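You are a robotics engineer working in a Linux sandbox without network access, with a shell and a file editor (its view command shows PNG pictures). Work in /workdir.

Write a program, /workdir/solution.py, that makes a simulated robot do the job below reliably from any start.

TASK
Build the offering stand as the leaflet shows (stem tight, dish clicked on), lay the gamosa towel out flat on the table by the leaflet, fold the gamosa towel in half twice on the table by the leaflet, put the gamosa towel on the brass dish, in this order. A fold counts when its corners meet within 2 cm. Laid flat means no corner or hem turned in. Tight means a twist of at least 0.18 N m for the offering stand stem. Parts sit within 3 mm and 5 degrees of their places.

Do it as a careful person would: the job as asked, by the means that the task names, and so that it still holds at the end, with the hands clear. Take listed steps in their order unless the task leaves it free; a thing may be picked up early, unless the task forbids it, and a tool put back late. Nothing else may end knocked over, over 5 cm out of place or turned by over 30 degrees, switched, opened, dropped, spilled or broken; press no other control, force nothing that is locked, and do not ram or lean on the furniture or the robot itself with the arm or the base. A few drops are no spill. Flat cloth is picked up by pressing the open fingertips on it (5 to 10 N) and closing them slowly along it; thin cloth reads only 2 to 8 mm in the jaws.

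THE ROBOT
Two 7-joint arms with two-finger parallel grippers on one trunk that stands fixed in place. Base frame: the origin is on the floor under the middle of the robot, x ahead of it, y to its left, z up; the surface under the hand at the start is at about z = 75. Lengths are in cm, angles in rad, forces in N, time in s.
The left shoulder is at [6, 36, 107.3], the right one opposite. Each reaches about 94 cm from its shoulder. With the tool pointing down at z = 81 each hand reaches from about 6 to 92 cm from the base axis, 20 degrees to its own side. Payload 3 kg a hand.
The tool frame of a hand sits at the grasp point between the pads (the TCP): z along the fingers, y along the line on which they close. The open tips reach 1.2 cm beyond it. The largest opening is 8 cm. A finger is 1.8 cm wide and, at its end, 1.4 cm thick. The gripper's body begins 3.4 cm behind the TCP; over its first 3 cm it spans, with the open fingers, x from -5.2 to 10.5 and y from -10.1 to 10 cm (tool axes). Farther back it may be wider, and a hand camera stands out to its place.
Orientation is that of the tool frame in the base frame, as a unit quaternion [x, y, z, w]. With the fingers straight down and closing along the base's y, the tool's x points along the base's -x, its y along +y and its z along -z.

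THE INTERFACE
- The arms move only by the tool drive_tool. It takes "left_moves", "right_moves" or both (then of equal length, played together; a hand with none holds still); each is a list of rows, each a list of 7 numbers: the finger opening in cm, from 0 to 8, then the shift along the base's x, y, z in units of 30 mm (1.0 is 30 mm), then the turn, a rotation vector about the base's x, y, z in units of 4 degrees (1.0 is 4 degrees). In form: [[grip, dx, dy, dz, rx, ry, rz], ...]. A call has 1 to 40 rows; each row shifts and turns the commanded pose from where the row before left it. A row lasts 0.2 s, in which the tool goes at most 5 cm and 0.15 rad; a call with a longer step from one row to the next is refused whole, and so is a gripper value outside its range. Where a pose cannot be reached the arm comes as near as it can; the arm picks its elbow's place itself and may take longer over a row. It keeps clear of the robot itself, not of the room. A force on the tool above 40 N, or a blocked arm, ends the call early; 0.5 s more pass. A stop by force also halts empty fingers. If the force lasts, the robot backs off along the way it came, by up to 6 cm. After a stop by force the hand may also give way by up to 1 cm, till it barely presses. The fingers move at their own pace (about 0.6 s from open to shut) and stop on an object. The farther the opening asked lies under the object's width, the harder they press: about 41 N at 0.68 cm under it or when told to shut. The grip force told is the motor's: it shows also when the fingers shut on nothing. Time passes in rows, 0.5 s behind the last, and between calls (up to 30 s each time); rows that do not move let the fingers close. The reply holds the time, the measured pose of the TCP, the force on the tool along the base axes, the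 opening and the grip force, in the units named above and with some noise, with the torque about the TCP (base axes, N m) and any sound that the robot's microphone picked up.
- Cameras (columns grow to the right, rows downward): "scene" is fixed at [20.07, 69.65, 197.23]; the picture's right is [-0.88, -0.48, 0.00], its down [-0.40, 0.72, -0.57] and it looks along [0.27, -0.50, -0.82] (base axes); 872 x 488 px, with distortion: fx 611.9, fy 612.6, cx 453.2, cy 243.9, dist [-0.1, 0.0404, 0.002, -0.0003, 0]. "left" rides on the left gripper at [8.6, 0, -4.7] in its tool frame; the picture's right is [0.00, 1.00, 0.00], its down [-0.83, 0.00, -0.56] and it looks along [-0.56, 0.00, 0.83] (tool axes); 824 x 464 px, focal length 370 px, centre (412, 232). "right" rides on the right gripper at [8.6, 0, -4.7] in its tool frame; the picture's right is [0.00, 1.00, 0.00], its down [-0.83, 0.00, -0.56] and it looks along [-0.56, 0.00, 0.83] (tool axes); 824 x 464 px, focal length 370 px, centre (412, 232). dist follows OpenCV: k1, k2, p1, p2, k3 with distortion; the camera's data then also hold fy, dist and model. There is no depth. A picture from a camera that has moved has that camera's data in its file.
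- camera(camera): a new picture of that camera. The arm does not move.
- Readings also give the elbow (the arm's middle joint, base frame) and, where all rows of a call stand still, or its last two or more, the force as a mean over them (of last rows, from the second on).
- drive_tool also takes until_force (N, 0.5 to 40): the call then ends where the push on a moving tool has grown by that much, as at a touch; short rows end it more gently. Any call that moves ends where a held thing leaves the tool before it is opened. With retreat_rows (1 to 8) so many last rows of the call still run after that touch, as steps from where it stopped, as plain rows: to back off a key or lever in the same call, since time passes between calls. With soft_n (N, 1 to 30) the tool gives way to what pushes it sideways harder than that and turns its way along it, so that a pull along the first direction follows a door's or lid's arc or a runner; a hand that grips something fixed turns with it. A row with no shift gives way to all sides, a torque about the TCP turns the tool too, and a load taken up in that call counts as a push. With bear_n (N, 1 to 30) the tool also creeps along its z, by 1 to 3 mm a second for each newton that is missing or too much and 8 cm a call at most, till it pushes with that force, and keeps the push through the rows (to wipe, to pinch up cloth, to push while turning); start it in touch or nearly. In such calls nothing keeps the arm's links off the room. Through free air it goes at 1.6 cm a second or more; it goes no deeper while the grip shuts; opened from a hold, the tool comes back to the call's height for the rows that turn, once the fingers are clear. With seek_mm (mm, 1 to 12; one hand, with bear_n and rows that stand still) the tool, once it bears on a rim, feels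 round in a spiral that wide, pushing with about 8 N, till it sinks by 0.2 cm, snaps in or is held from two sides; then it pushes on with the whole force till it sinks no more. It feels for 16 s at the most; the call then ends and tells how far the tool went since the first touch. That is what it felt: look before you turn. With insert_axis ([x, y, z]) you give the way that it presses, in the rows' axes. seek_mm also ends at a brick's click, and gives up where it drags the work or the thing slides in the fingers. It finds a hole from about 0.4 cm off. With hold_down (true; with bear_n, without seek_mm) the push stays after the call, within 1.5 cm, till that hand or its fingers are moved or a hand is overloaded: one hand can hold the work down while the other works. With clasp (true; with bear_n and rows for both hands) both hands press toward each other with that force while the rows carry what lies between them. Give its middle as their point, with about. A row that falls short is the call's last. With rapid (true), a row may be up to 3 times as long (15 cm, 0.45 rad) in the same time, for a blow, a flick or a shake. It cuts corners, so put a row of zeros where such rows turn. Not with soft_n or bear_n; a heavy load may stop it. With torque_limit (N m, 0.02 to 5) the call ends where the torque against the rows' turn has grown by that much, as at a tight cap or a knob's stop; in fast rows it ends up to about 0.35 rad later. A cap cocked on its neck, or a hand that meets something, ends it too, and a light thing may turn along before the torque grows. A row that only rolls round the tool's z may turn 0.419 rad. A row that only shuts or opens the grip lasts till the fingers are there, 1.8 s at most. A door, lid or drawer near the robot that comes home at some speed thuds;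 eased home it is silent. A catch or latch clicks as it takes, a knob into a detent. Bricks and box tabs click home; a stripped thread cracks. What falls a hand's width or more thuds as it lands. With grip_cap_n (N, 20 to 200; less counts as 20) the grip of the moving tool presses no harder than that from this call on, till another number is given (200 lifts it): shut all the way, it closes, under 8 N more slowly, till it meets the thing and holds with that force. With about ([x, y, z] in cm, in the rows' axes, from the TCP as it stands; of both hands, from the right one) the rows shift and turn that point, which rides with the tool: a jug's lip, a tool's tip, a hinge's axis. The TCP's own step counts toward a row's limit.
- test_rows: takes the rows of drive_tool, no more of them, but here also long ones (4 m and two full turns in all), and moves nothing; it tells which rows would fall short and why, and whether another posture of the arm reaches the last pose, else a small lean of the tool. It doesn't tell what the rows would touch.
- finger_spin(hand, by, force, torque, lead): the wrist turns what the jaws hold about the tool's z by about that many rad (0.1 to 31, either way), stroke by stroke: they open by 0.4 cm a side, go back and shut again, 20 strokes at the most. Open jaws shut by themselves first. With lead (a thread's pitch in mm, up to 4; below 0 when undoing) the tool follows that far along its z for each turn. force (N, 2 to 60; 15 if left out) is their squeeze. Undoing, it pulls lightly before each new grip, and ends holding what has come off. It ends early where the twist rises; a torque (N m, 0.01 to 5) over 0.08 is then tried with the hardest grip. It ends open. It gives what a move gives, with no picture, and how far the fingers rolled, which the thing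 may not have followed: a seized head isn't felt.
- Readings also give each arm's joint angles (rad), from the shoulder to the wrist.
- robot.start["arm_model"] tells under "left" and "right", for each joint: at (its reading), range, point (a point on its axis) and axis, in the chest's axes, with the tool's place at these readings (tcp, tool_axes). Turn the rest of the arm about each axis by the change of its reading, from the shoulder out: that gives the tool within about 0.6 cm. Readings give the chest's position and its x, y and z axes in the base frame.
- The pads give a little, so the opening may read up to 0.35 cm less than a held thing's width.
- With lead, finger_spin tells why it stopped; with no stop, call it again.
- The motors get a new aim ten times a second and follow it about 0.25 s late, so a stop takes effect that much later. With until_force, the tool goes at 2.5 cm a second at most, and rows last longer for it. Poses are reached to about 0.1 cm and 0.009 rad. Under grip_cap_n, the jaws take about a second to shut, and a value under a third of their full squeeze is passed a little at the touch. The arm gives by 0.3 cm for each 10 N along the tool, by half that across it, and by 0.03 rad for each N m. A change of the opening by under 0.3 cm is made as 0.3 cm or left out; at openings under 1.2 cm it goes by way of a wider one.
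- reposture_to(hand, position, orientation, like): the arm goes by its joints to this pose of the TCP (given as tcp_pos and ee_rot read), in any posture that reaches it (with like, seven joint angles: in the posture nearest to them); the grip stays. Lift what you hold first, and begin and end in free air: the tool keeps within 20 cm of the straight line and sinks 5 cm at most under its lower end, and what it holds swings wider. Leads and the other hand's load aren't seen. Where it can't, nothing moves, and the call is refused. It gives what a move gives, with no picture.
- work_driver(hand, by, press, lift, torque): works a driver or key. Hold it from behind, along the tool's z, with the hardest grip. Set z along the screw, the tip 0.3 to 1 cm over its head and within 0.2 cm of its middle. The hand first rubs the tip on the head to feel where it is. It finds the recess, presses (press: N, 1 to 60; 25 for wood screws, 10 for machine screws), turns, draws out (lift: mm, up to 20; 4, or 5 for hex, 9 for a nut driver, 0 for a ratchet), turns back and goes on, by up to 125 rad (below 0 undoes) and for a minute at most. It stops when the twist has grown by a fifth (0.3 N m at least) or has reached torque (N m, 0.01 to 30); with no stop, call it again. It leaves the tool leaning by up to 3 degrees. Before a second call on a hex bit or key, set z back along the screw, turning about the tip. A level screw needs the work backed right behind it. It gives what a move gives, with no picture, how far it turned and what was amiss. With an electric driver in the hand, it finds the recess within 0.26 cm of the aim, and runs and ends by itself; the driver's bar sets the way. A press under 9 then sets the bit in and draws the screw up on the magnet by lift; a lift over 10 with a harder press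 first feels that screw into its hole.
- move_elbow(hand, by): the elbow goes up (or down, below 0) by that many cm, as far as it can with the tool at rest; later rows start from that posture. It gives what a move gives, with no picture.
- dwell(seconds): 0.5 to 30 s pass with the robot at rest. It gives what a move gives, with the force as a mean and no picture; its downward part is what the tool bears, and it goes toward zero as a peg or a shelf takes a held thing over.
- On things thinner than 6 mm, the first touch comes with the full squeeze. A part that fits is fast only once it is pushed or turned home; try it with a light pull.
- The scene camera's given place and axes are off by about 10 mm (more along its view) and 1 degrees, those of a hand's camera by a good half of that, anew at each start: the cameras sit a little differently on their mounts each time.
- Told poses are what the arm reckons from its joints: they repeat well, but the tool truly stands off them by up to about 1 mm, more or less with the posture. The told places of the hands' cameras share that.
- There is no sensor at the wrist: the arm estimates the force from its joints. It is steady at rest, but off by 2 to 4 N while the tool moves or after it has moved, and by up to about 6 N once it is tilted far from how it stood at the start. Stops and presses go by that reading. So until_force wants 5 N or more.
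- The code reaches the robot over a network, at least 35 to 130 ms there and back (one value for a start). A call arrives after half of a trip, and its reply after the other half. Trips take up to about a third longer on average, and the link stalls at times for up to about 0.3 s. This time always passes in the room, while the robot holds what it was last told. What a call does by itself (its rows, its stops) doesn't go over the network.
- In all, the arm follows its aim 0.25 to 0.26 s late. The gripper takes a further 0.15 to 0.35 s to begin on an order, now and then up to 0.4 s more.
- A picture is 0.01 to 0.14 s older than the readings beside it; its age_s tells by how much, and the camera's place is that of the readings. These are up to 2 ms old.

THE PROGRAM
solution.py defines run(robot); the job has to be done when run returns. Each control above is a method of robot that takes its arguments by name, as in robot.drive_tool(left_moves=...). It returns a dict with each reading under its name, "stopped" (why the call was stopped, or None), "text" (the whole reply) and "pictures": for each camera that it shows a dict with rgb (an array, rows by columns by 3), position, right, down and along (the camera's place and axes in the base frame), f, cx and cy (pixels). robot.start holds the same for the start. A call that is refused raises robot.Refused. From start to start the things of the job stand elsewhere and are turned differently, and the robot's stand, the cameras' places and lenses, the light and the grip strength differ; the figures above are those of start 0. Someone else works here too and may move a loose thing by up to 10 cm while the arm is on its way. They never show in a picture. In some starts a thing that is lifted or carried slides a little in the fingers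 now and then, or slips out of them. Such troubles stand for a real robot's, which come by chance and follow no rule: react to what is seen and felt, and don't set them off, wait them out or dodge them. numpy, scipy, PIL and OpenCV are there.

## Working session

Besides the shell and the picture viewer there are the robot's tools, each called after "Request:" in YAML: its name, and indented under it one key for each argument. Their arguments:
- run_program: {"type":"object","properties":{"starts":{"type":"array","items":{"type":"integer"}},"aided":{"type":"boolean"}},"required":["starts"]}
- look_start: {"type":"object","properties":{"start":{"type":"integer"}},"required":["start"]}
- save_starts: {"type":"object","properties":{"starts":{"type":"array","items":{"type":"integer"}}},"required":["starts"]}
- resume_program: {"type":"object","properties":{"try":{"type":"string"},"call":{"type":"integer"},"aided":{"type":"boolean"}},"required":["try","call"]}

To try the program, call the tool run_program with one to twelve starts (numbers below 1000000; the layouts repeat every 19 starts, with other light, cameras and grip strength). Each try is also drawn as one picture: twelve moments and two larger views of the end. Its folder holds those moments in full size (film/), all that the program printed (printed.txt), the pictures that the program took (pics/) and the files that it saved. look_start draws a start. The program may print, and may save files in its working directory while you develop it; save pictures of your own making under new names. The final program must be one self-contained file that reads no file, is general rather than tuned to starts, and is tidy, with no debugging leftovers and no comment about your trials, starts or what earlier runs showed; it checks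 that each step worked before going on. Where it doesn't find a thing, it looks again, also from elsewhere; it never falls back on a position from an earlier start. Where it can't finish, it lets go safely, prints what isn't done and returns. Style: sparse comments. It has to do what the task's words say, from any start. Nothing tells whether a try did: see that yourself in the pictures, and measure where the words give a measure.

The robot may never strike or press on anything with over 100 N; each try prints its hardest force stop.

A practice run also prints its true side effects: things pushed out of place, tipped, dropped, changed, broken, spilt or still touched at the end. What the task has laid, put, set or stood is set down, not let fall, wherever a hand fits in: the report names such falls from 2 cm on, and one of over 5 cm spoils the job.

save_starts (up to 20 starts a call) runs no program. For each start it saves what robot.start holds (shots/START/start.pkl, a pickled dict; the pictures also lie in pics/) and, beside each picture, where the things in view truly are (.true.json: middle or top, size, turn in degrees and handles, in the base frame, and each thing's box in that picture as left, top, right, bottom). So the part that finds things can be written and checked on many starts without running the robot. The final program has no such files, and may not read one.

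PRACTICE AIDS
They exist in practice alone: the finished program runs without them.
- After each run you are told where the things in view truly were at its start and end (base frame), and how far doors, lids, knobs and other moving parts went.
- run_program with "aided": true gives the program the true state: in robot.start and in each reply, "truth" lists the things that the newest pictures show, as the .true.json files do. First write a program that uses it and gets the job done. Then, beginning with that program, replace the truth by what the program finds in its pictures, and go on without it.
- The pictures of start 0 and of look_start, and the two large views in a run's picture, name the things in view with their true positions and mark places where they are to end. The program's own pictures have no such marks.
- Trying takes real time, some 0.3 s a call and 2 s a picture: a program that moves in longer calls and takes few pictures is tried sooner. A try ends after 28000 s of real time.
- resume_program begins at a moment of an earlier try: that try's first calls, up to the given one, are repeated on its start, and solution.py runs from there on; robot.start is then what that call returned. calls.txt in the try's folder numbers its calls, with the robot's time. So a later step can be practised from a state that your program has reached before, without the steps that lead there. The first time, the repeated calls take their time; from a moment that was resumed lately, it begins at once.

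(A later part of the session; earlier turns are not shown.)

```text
 W329 41 lay 31.6,-4.7,75.4 32.6,36.5,75.3 6.0,37.6,75.6 6.1,0.1,75.5 0.92 77.5  <5.9,37.7R0.9 31.3,-4.9R0.9 32.6,36.5L0.9> <6.3,37.7R0.8 6.3,28.7L0.3> curl6.3,37.2:1.0 p0.26 <12.9,10.6L0.8> curl12.6,10.9:0.9 <13.5,10.8L0.7 21.2,9.5R0.4> curl13.9,11.2:0.8 p0.23 
 W385 47 lay 33.0,-4.5,75.5 33.1,36.9,75.3 6.9,37.3,75.7 6.8,-1.8,75.4 0.95 76.7  <32.9,-4.8R0.9 33.2,36.8L0.9 6.8,37.6R0.7 6.2,-1.9L0.7> <7.1,37.1R0.7> curl7.4,36.9:1.0 p0.26 <6.7,-2.4L0.9> curl7.0,-2.6:1.0 p0.18 
 W424 51 lay 32.6,-4.2,75.2 33.6,37.0,75.3 7.4,38.5,75.8 6.6,-0.9,75.6 0.97 76.9  <6.1,-1.2L0.9 7.3,38.6R0.9 32.3,-4.5R0.9 33.7,37.2L0.9 8.7,5.4R0.6> <7.6,38.4R0.9 6.8,30.0L0.3> curl7.6,38.1:1.0 p0.31 <6.2,-0.3L0.9 8.3,7.1R0.5> 
  !call 440 it slipped out of the fingers [('r', [9.2, 0.9, 78.2], 0.0)] []
Could not lay the towel flat: it slipped out of the fingers.
<5.5,-1.3L0.9 30.9,-4.4R0.9 32.1,37.6L0.9> <5.8,-1.1L1.0> curl6.3,-1.2:1.0 p0.23 
 W464 57 drop_off 19.2,33.6,75.2 12.6,16.5,75.1 18.6,15.0,76.4 14.4,27.7,75.5 0.4 79.8  <18.1,14.4R0.9> <17.9,14.7R0.7> curl17.8,15.2:0.7 p0.23 CAP

END real 3312 cpu 26 drive_ 364/3037s camera 70/112s repost 10/56s test_r 25/21s dwell 8/58s robot 852

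start 149: the program ran to its end; ended at 670 s after 356 calls; force stops 0; side effects: none; picture: runs/118_start149/film.png
truly, at the start (base frame, cm): offering stand foot middle [60.3, -29.3, 80.3], turned -91.0 degrees; petal ring middle [44.4, -16.3, 75.6], turned 20.0 degrees; silver collar middle [46.2, -27.7, 76.0], turned 2.0 degrees; offering stand stem middle [45.3, -37.3, 77.4], turned -168.0 degrees; brass dish middle [59.0, -4.0, 76.7], turned -90.0 degrees; gamosa towel middle [52.5, 26.8, 76.9], its own corners [[46.3, 30.7, 76.1], [46.1, 17.8, 78.3], [55.0, 12.0, 76.1], [58.4, 31.8, 75.1]], 28% lying open; table by the leaflet top [59.5, 0.0, 75.0], turned -90.0 degrees; brass dish top [59.0, -4.0, 76.5], turned -90.0 degrees; offering stand leaflet middle [85.0, 0.0, 88.3], turned -90.0 degrees; jar lid middle [100.0, 0.0, 86.1], turned 102.0 degrees
truly, at the end (base frame, cm): offering stand foot middle [60.5, -29.3, 80.3], turned -88.0 degrees; brass dish middle [60.5, -29.3, 91.7], turned -141.0 degrees; gamosa towel middle [61.9, -29.6, 92.0], its own corners [[59.9, -40.7, 91.7], [59.4, -40.3, 91.7], [58.9, -41.2, 91.7], [59.5, -41.4, 92.5]], 27% lying open; table by the leaflet top [59.5, 0.0, 75.0], turned -90.0 degrees; brass dish top [60.5, -29.3, 91.5], turned -141.0 degrees
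STATE 182 {'dish': [23.11, -29.44]} real 867 cpu 11 drive_ 131/770s camera 36/54s repost 2/18s test_r 13/14s robot 295 <17.5,12.1R0.9> <17.6,12.4R0.5 8.8,17.3L0.4> p0.32 <16.8,3.9R0.9> p0.29 
 W210 27 turn_out 26.8,3.3,75.7 18.5,36.0,75.1 12.2,39.7,93.5 11.6,15.2,75.2 0.3 94.9  <11.8,15.1L0.8 26.9,3.3R0.7> curl11.9,14.7:1.0 <11.9,14.9L0.9 14.8,23.1R0.3> curl11.9,14.7:1.0 p0.00 <11.0,15.6L0.9 12.9,23.4R0.3> curl10.9,15.6:1.0 p0.29 
 W263 35 lay 29.1,-3.9,75.1 29.5,37.2,75.5 3.6,38.7,75.4 2.5,-2.8,75.1 1.0 75.6  <28.9,-4.2R0.9 3.5,38.6R0.9 2.6,-3.1L0.9 29.6,37.1L0.8> p0.25/0.25 
 W289 39 fold_across 30.4,4.9,75.4 29.1,5.3,75.1 2.9,5.1,75.1 3.7,4.8,75.7 0.52 76.6  PAIRS 1.0 1.4 tc3.9,4.7@90:1.0 out2.9,4.9 top3.9,4.9 chk1.0 out29.6,4.9 top29.6,4.9 chk0.8 tc-3.9,5.7@56:1.0 
 W298 40 push_out 18.2,-9.0,75.5 17.4,-7.9,75.1 -3.6,6.6,72.6 -3.5,6.0,73.5 0.51 76.6  PAIRS 1.1 1.4 c0.29 l0.68 A[ 0.9 -2.7] D[ 1.2 -2.9] out4.2,0.0 top4.7,0.9 tc4.0,-0.4@92:1.0 chk1.4 
 W329 45 packet 5.1,-0.1,75.1 4.7,0.8,75.2 3.6,0.2,75.1 3.9,-0.3,75.6 0.27 76.8  SPREAD 1.5/1.5 tc-4.8,5.1@62:1.0 
 W336 45 push_out -3.2,4.9,73.4 -3.2,5.9,73.7 -4.2,5.9,73.0 -4.3,5.3,73.6 0.27 76.9  SPREAD 1.4/1.5 c0.43 tc22.2,-41.6@112:1.0 out21.8,-41.7 top22.2,-41.6 chk0.5 
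 W350 48 offer 22.4,-40.7,91.7 21.9,-40.3,91.7 21.4,-41.2,91.7 22.0,-41.4,92.5 0.27 93.5  SPREAD 1.1/1.4 
END real 2625 cpu 16 drive_ 267/2414s camera 58/92s repost 9/56s test_r 18/15s dwell 4/31s robot 669
```

```bash
cd /workdir/dev; wc -l src/*.py; cat build.sh; cat src/a_motion.py
```

```text
  301 src/a_motion.py
  160 src/b_view.py
   34 src/c_survey.py
  115 src/d_parts.py
  394 src/e_stand.py
  150 src/f_cloth.py
  461 src/g_towel.py
   16 src/h_run.py
 1631 total
#!/bin/bash
# build.sh [dev files...] : solution.py = src/[a-p]_*.py + dev files
cd /workdir/dev; cat src/[a-p]_*.py > ../solution.py; for f in "$@"; do echo >> ../solution.py; cat $f >> ../solution.py; done; python3 -m py_compile ../solution.py && wc -l ../solution.py
"""Builds the offering stand, lays the gamosa flat, folds it twice and puts it on the dish.

After a first survey everything is reckoned in the table's frame: the origin lies under the middle
of its near edge, x points to the leaflet, y to the left. Lengths are in cm.
"""
import itertools
import math
from contextlib import suppress
from math import radians as rad

import cv2
import numpy as np
from scipy.ndimage import binary_fill_holes
from scipy.optimize import least_squares, minimize
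from scipy.spatial.transform import Rotation

TABLE = 75.0
HALF_WIDTH = 42.0
LEAFLET = 37.8
TIP = 1.23
CAMERA_AT = np.array([8.6, 0.0, -4.7])
CAMERA_LEAN = rad(34.2)
PAD_CORNER = np.array([0.9, 4.92, 0.92])
FINGER_ROW = 320
UP = np.array([0.0, 0.0, 1.0])
DOWN = np.diag([-1.0, 1.0, -1.0])


class Trouble(Exception):
    """A step did not work out and may be tried again."""


class Bump(Trouble):
    """The arm met more force than it allows."""


class Stuck(Exception):
    """The job cannot go on."""


def norm(v):
    return float(np.linalg.norm(v))


def unit(v):
    return np.asarray(v, float) / max(norm(v), 1e-9)


def at(xy, z):
    xy = np.asarray(xy, float)[..., :2]
    return np.concatenate([xy, np.full_like(xy[..., :1], z)], -1)


def heading(angle):
    return np.stack([np.cos(angle), np.sin(angle)], -1)


def around(count):
    return heading(np.arange(count) * math.tau / count)


def angle_of(v):
    return math.atan2(v[1], v[0])


def left_of(v):
    return np.array([-v[1], v[0]])


def wrap(angle, near=0.0):
    return near + (angle - near + math.pi) % math.tau - math.pi


def turned(vector):
    return Rotation.from_rotvec(vector).as_matrix()


def grid(low, high, step):
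    return np.stack(np.meshgrid(*(np.arange(a, b + step / 2, step) for a, b in zip(low, high)), indexing='ij'), -1)


def ramp(value, low, high):
    return np.clip((value - low) / (high - low), 0, 1)


class Pose:
    """A TCP place, a yaw (from the camera toward the fingers) and a lean (the level vector, in rad, that the fingers point to)."""

    def __init__(self, pos, yaw, lean=(0.0, 0.0)):
        self.pos, self.yaw, self.lean = np.array(pos, float), float(yaw), np.array(lean, float)

    @classmethod
    def of(cls, pos, rot, near):
        lean = unit(rot[:2, 2]) * math.acos(np.clip(-rot[2, 2], -1, 1))
        rest = cls(pos, 0, lean).rot.T @ rot
        return cls(pos, wrap(-math.atan2(rest[1, 0], rest[0, 0]), near), lean)

    @property
    def rot(self):
        return turned([self.lean[1], -self.lean[0], 0]) @ turned(UP * self.yaw) @ DOWN

    def to(self, pos):
        return Pose(pos, self.yaw, self.lean)

    def moved(self, shift):
        return self.to(self.pos + shift)

    def level(self, z):
        return self.to(at(self.pos, z))

    def toward(self, other, part):
        return Pose(*(a + (b - a) * part for a, b in
                      ((self.pos, other.pos), (self.yaw, other.yaw), (self.lean, other.lean))))


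def viewpoint(eye, yaw, tilt):
    """The pose that puts the hand camera at eye, looking tilt away from straight down toward yaw."""
    pose = Pose(eye, yaw, heading(yaw) * (tilt - CAMERA_LEAN))
    return pose.moved(-pose.rot @ CAMERA_AT)


class Hand:
    def __init__(self, rig, name):
        self.rig, self.name = rig, name
        self.side = 1 if name == 'left' else -1
        self.grip, self.yaw = 8.0, 0.0
        self.mount, self.balance, self.bias = np.zeros(6), np.ones(3), np.zeros(3)

    def reading(self, key):
        return self.rig.state[f'{self.name}_{key}']

    @property
    def pos(self):
        return self.rig.local(self.reading('tcp_pos')) + self.bias

    @property
    def rot(self):
        return self.rig.axes.T @ Rotation.from_quat(self.reading('ee_rot')).as_matrix()

    @property
    def pose(self):
        return Pose.of(self.pos, self.rot, self.yaw)

    @property
    def gap(self):
        return self.reading('finger_gap')

    @property
    def force(self):
        return self.rig.axes.T @ self.rig.state.get(f'{self.name}_mean force', self.reading('force'))

    @property
    def shoulder(self):
        return self.rig.local([6.0, 36.0 * self.side, 107.3])

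    def bearing(self, pos):
        return angle_of(pos[:2] - self.shoulder[:2])

    def easy_yaw(self, pos):
        """The yaw at which the wrist is in the middle of its range."""
        return self.bearing(pos) - self.side * rad(45)

    def stretch(self, pose):
        """How far the wrist is from the shoulder; the arm spans about 72."""
        axis = pose.rot[:, 2]
        offset = pose.pos - 20.7 * axis - self.shoulder
        return math.hypot(offset @ axis, norm(np.cross(offset, axis)) - 8.8)

    def reaching(self, pose, limit=68.0, out=None):
        """The pose, leant away from the shoulder or in a given direction as far as the reach needs."""
        out = heading(self.bearing(pose.pos)) if out is None else out
        for extra in np.radians(np.arange(0, 70, 2)):
            leant = Pose(pose.pos, pose.yaw, pose.lean + out * extra)
            if self.stretch(leant) < limit:
                break
        return leant

    def move(self, *way, **options):
        return self.rig.move({self: way}, **options)

    def can(self, *way):
        return self.rig.can({self: way})

    def way_to(self, pose, height):
        now = self.pose
        return now.level(max(now.pos[2], height)), pose.level(max(pose.pos[2], height)), pose

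    def rise(self, z):
        """Goes up to z, giving up some of its lean and yaw where the arm needs that."""
        now = self.pose
        if now.pos[2] > z - 0.5:
            return
        for ease, shift in itertools.product((0, 0.25, 0.6, 1), (0, 6, -6)):
            goal = now.toward(Pose(now.pos, self.easy_yaw(now.pos)), ease).to(at(now.pos[:2] + shift * heading(self.bearing(now.pos)), z))
            if self.can(goal):
                return self.move(goal, step=3)
        self.rig.call('move_elbow', hand=self.name, by=10)
        self.move(now.level(z))

    def straighten(self, place, z=104):
        """Lifts the hand and brings the arm to its usual posture over a place."""
        self.rise(z - 2)
        pose = Pose(at(place, z), self.easy_yaw(place))
        pose = self.reaching(pose.moved(at(heading(self.bearing(place)), 0) * max(40 - self.stretch(pose), 0)))
        self.rig.call('reposture_to', hand=self.name, position=(self.rig.origin + self.rig.axes @ pose.pos).tolist(),
                      orientation=Rotation.from_matrix(self.rig.axes @ pose.rot).as_quat().tolist(),
                      like=[0.1, 0.0, 0.1, 2.0, 0.0, 1.1, -0.8])
        self.yaw = pose.yaw

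    def park(self):
        self.straighten(self.rig.local([42, 42 * self.side, 0]), 114)

    def settle(self, pose):
        for _ in range(3):
            self.move(pose, step=2)
            if norm(self.pos - pose.pos) < 0.06:
                break

    def touch(self, shift, force=5, step=0.3):
        """Moves until something is felt; tells whether it was."""
        with suppress(Bump):
            return bool(self.move(self.pose.moved(shift), step=step, until_force=force)['stopped'])
        return True

    def stay(self, rows=1, **options):
        return self.rig.drive({self: [[self.grip] + [0.0] * 6] * rows}, **options)

    def open(self, grip):
        self.grip = grip
        return self.stay()

    def look(self):
        picture = self.rig.call('camera', camera=self.name)['pictures'][self.name]
        return View(picture, self)


class Rig:
    def __init__(self, robot):
        self.robot, self.state = robot, robot.start
        self.origin, self.axes = np.zeros(3), np.eye(3)
        self.left, self.right = self.hands = Hand(self, 'left'), Hand(self, 'right')

    def local(self, point):
        return (np.asarray(point, float) - self.origin) @ self.axes

    def adopt_frame(self, origin, yaw):
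        self.origin, self.axes = at(origin, 0), turned(UP * yaw)
        for hand in self.hands:
            hand.yaw -= yaw

    def call(self, control, **arguments):
        try:
            reply = getattr(self.robot, control)(**arguments)
        except self.robot.Refused as refusal:
            raise Trouble(f'{control} was refused: {refusal}')
        if 'left_tcp_pos' in reply:
            self.state = reply
        return reply

    def row(self, grip, a, b):
        spin = Rotation.from_matrix(b.rot @ a.rot.T).as_rotvec(degrees=True)
        return [float(v) for v in (grip, *self.axes @ (b.pos - a.pos) / 3, *self.axes @ spin / 4)]

    def paths(self, ways, step, turn):
        paths = {hand: [hand.pose] for hand in ways}
        for goals in zip(*ways.values()):
            legs = [(path, path[-1], goal) for path, goal in zip(paths.values(), goals)]
            count = max(math.ceil(max(norm(b.pos - a.pos) / step, (abs(b.yaw - a.yaw) + norm(b.lean - a.lean)) / turn) - 0.01)
                        for _, a, b in legs)
            for path, a, b in legs:
                path += [a.toward(b, (i + 1) / count) for i in range(count)]
        return {hand: path if len(path) > 1 else path * 2 for hand, path in paths.items()}

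    def rows(self, paths):
        return {hand: [self.row(hand.grip, a, b) for a, b in zip(path, path[1:])] for hand, path in paths.items()}

    def can(self, ways):
        rows = self.rows(self.paths(ways, 25, 0.7))
        return 'fall short' not in self.call('test_rows', **{f'{hand.name}_moves': rows[hand] for hand in rows})['text']

    def drive(self, rows, **options):
        reply = self.call('drive_tool', **{f'{hand.name}_moves': rows[hand] for hand in rows}, **options)
        stop = reply['stopped'] or ''
        if 'left the tool' in stop:
            raise Trouble('it slipped out of the fingers')
        if 'passed its limit' in stop or 'blocked' in stop:
            raise Bump('the arm met something')
        if 'out of reach' in reply['text']:
            raise Trouble('a pose was out of reach')
        return reply

    def move(self, ways, step=4.0, turn=0.14, **options):
        paths = self.paths(ways, step, turn)
        for first in range(0, len(next(iter(paths.values()))) - 1, 40):
            part = {hand: path[first:first + 41] for hand, path in paths.items()}
            for hand, path in part.items():
                hand.yaw = (min(pose.yaw for pose in path) + max(pose.yaw for pose in path)) / 2
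            reply = self.drive(self.rows(part), **options)
            if reply['stopped']:
                break
        return reply
```

```bash
cd /workdir/dev; cat src/f_cloth.py
```

```text
def red(colours):
    """How red each place of a map is against the reddest near it; wood, white and glare give none."""
    excess = np.maximum(colours[..., 0] - colours[..., 1] - 2 * np.maximum(colours[..., 1] - colours[..., 2], 0), 0)
    return ramp(excess / np.maximum(cv2.dilate(excess, disc(1)), 0.3 * colours[..., 0] + 10), 0.25, 0.65)


def white(colours):
    green, blue, _ = chroma(colours)
    return ramp(green, -0.06, -0.02) * ramp(blue, -0.2, -0.12)


def disc(width):
    return cv2.getStructuringElement(cv2.MORPH_ELLIPSE, (2 * round(width / 2 / Sheet.STEP) + 1,) * 2)


class Corner:
    """A corner of the towel: its tip, and the directions of the red long hem and of the white end from there."""
    DIAMOND = np.array([4.3, 4.1])
    PRINT = [(grid(low, high, 0.2).reshape(-1, 2), is_red) for low, high, is_red in (
        ((0.3, 0.3), (1.7, 1.1), True), ((2.0, 0.3), (4.0, 1.1), True), ((1.6, 1.8), (1.6, 3.6), True),
        ((-0.9, 0.2), (-0.3, 1.4), False), ((0.2, -0.9), (3.6, -0.3), False), ((0.3, 1.9), (0.9, 3.5), False),
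        ((2.3, 1.9), (3.1, 2.9), False))]

    def __init__(self, tip, hem, end, score=1.0, curled=False):
        self.tip, self.hem, self.end, self.score, self.curled = tip, hem, end, score, curled
        self.inward = unit(hem + end)
        self.side = 1 if end @ left_of(hem) > 0 else -1

    def middle(self, size):
        return self.tip + size @ [self.hem, self.end] / 2


class Sheet:
    """The towel from above: a map of its red print, and the outline of all cloth that hangs together with it."""
    STEP = 0.125

    def __init__(self, view, low=(-2, -14), high=(LEAFLET - 0.5, HALF_WIDTH + 2), z=TABLE + 0.1):
        self.points = grid(low, high, self.STEP)
        colours, self.seen = view.sample(at(self.points, z))
        self.red = (red(colours) * self.seen).astype(np.float32)
        pale = white(colours) * self.seen
        pale *= (self.points[..., 0] > 0.8) | (colours[..., 1] > 0.8 * np.percentile(colours[..., 1] * pale, 98))
        cloth = (cv2.GaussianBlur(pale.astype(np.float32), (0, 0), 1) > 0.5) | (self.red > 0.5)
        cloth = cv2.morphologyEx(cv2.morphologyEx(cloth.astype(np.uint8), cv2.MORPH_CLOSE, disc(0.8)), cv2.MORPH_OPEN, disc(0.5))
        _, labels = cv2.connectedComponents(cloth)
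        amounts = np.bincount(labels.ravel(), (self.red * cloth).ravel()) * self.STEP ** 2
        self.mask = binary_fill_holes((labels == amounts.argmax()) & (amounts.max() > 2))
        self.cloth = self.points[self.mask]
        dot, gap, frame = (self.filtered([(np.vstack([radius * around(24) for radius in radii]), True)])
                           for radii in ((0.1, 0.25), (0.7,), (1.15, 1.25)))
        self.diamonds = np.minimum(dot, frame) - gap

    def filtered(self, pattern):
        half = round(4.5 / self.STEP)
        kernel = np.zeros((2 * half + 1,) * 2, np.float32)
        for spots, is_red in pattern:
            np.add.at(kernel, tuple(np.round(spots / self.STEP).astype(int).T + half), (1 if is_red else -1) / len(spots))
        return cv2.filter2D(self.red, -1, kernel, borderType=cv2.BORDER_CONSTANT)

    def amount(self, layer, points):
        index = ((points - self.points[0, 0]) / self.STEP)[..., ::-1].astype(np.float32)
        return cv2.remap(layer.astype(np.float32), index.reshape(-1, index.shape[-2], 2), None, cv2.INTER_LINEAR).reshape(index.shape[:-1])

    def refine_corner(self, tip, angle, turn):
        best = None
        for reach, twist in ((0.3, 8), (0.1, 3)):
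            options = grid((-2,) * 4, (2,) * 4, 1).reshape(-1, 4) * [reach / 2, reach / 2, rad(twist) / 2, rad(twist)]
            options += [*tip, angle, angle + turn * math.pi / 2] if best is None else best
            axes = heading(options[:, 2:])
            scores = np.prod([abs(self.amount(self.red, options[:, None, :2] + spots @ axes).mean(1) - (not is_red))
                              for spots, is_red in Corner.PRINT], 0) - 0.1 * abs((axes[:, 0] * axes[:, 1]).sum(1))
            best = options[scores.argmax()]
        axes = heading(best[2:])
        diamond = self.amount(self.diamonds, best[:2] + grid((3.6, 3.3), (5.2, 5.1), 0.1).reshape(-1, 2) @ axes).max()
        return Corner(best[:2], *axes, float(scores.max() * (0.5 + 0.5 * ramp(diamond, 0.2, 0.5))))

    def corners(self, least=0.6):
        """The corners that the print shows, the clearest first."""
        shapes = list(itertools.product(np.radians(np.arange(0, 360, 10)), (1, -1)))
        scores = np.array([self.filtered([(spots @ [heading(angle), turn * left_of(heading(angle))], is_red) for spots, is_red in Corner.PRINT])
                           for angle, turn in shapes])
        best, which = scores.max(0), scores.argmax(0)
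        peaks = np.argwhere((best == cv2.dilate(best, disc(1))) & (best > 1.7) & (cv2.erode(self.seen.astype(np.uint8), disc(3), borderValue=0) > 0))
        found = [self.refine_corner(self.points[i, j], *shapes[which[i, j]]) for i, j in peaks]
        found = sorted((corner for corner in found if corner.score > least), key=lambda corner: -corner.score)
        return [corner for i, corner in enumerate(found) if all(norm(corner.tip - other.tip) > 2 for other in found[:i])]

    def diamond_places(self):
        marks = cv2.GaussianBlur(self.diamonds, (0, 0), 1)
        return self.points[(marks == cv2.dilate(marks, disc(3))) & (marks > 0.25)]

    def curled_corners(self, goal, side):
        """Corners whose tips may stand up, told by a diamond beside a hem that runs roughly toward a goal."""
        found = []
        for diamond, extra in itertools.product(self.diamond_places(), np.radians(np.arange(-40, 41, 3))):
            hem = heading(angle_of(goal - diamond) + extra)
            axes = np.array([hem, side * left_of(hem)])
            tip = diamond - Corner.DIAMOND @ axes
            band, beside = (self.amount(self.red, tip + grid((4, low), (10, low + 0.6), 0.2) @ axes).mean() for low in (0.4, -1.1))
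            found.append(Corner(tip, *axes, band - beside, curled=True))
        return sorted((corner for corner in found if corner.score > 0.6), key=lambda corner: -corner.score)

    def edge(self, point, direction):
        """Where the cloth ends on the line from a point in a direction."""
        offsets = self.cloth - point
        offsets = offsets[abs(offsets @ left_of(direction)) < 1]
        if not len(offsets):
            raise Trouble('the edge of the towel was not found')
        return point + direction * np.percentile(offsets @ direction, 99.5)

    def hem_middle(self, tips, inward):
        """The middle of a long hem, halfway between the inner red bands."""
        bands = []
        for tip, other in (tips, tips[::-1]):
            line = tip + 2.8 * inward + np.outer(np.arange(5.9, 8.5, 0.05), unit(other - tip))
            weights = self.amount(self.red, line)
            if not 0.12 < weights.mean() < 0.5:
                raise Trouble('a band of the print is not where it should be')
            bands.append(weights @ line / weights.sum())
        return self.edge(np.mean(bands, 0), -inward)

    def tip(self, direction):
        """The outermost point of the cloth in a direction."""
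        if not len(self.cloth):
            raise Trouble('the towel was not found')
        return self.cloth[np.argsort(self.cloth @ direction)[-3:]].mean(0)

    def top_corner(self, toward):
        """The corner of a folded towel's top layer, told by the row of diamonds that runs from it roughly toward a direction."""
        pairs = [(a, b) for a, b in itertools.permutations(self.diamond_places(), 2) if abs(norm(b - a) - 4.5) < 0.7 and (b - a) @ toward > 0]
        if not pairs:
            raise Trouble('the top layer does not lie flat')
        first, second = min(pairs, key=lambda pair: pair[0] @ toward)
        end = unit(sum(b - a for a, b in pairs if unit(b - a) @ unit(second - first) > 0.95))
        return Corner(first - Corner.DIAMOND @ [left_of(end), end], left_of(end), end)

    def stack(self, hem, end):
        """At a stack of corners: the tip of their common outline, and that of the top layer, told by its first diamond."""
        axes = np.array([hem, end])
        hems = self.points[self.mask & (self.red > 0.5)] @ axes.T
        if not len(hems):
            raise Trouble('the towel was not found')
        outer = np.percentile(hems[(hems < hems[hems.sum(1).argmin()] + 2.5).all(1)], 3, axis=0) @ axes
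        spots = grid((3, 2.3), (7.5, 6.5), 0.1).reshape(-1, 2)
        marks = self.amount(self.diamonds, outer + spots @ axes)
        if marks.max() < 0.3:
            raise Trouble('the top corner does not lie flat')
        return outer, outer + np.maximum(spots[marks.argmax()] - Corner.DIAMOND, 0) @ axes
```

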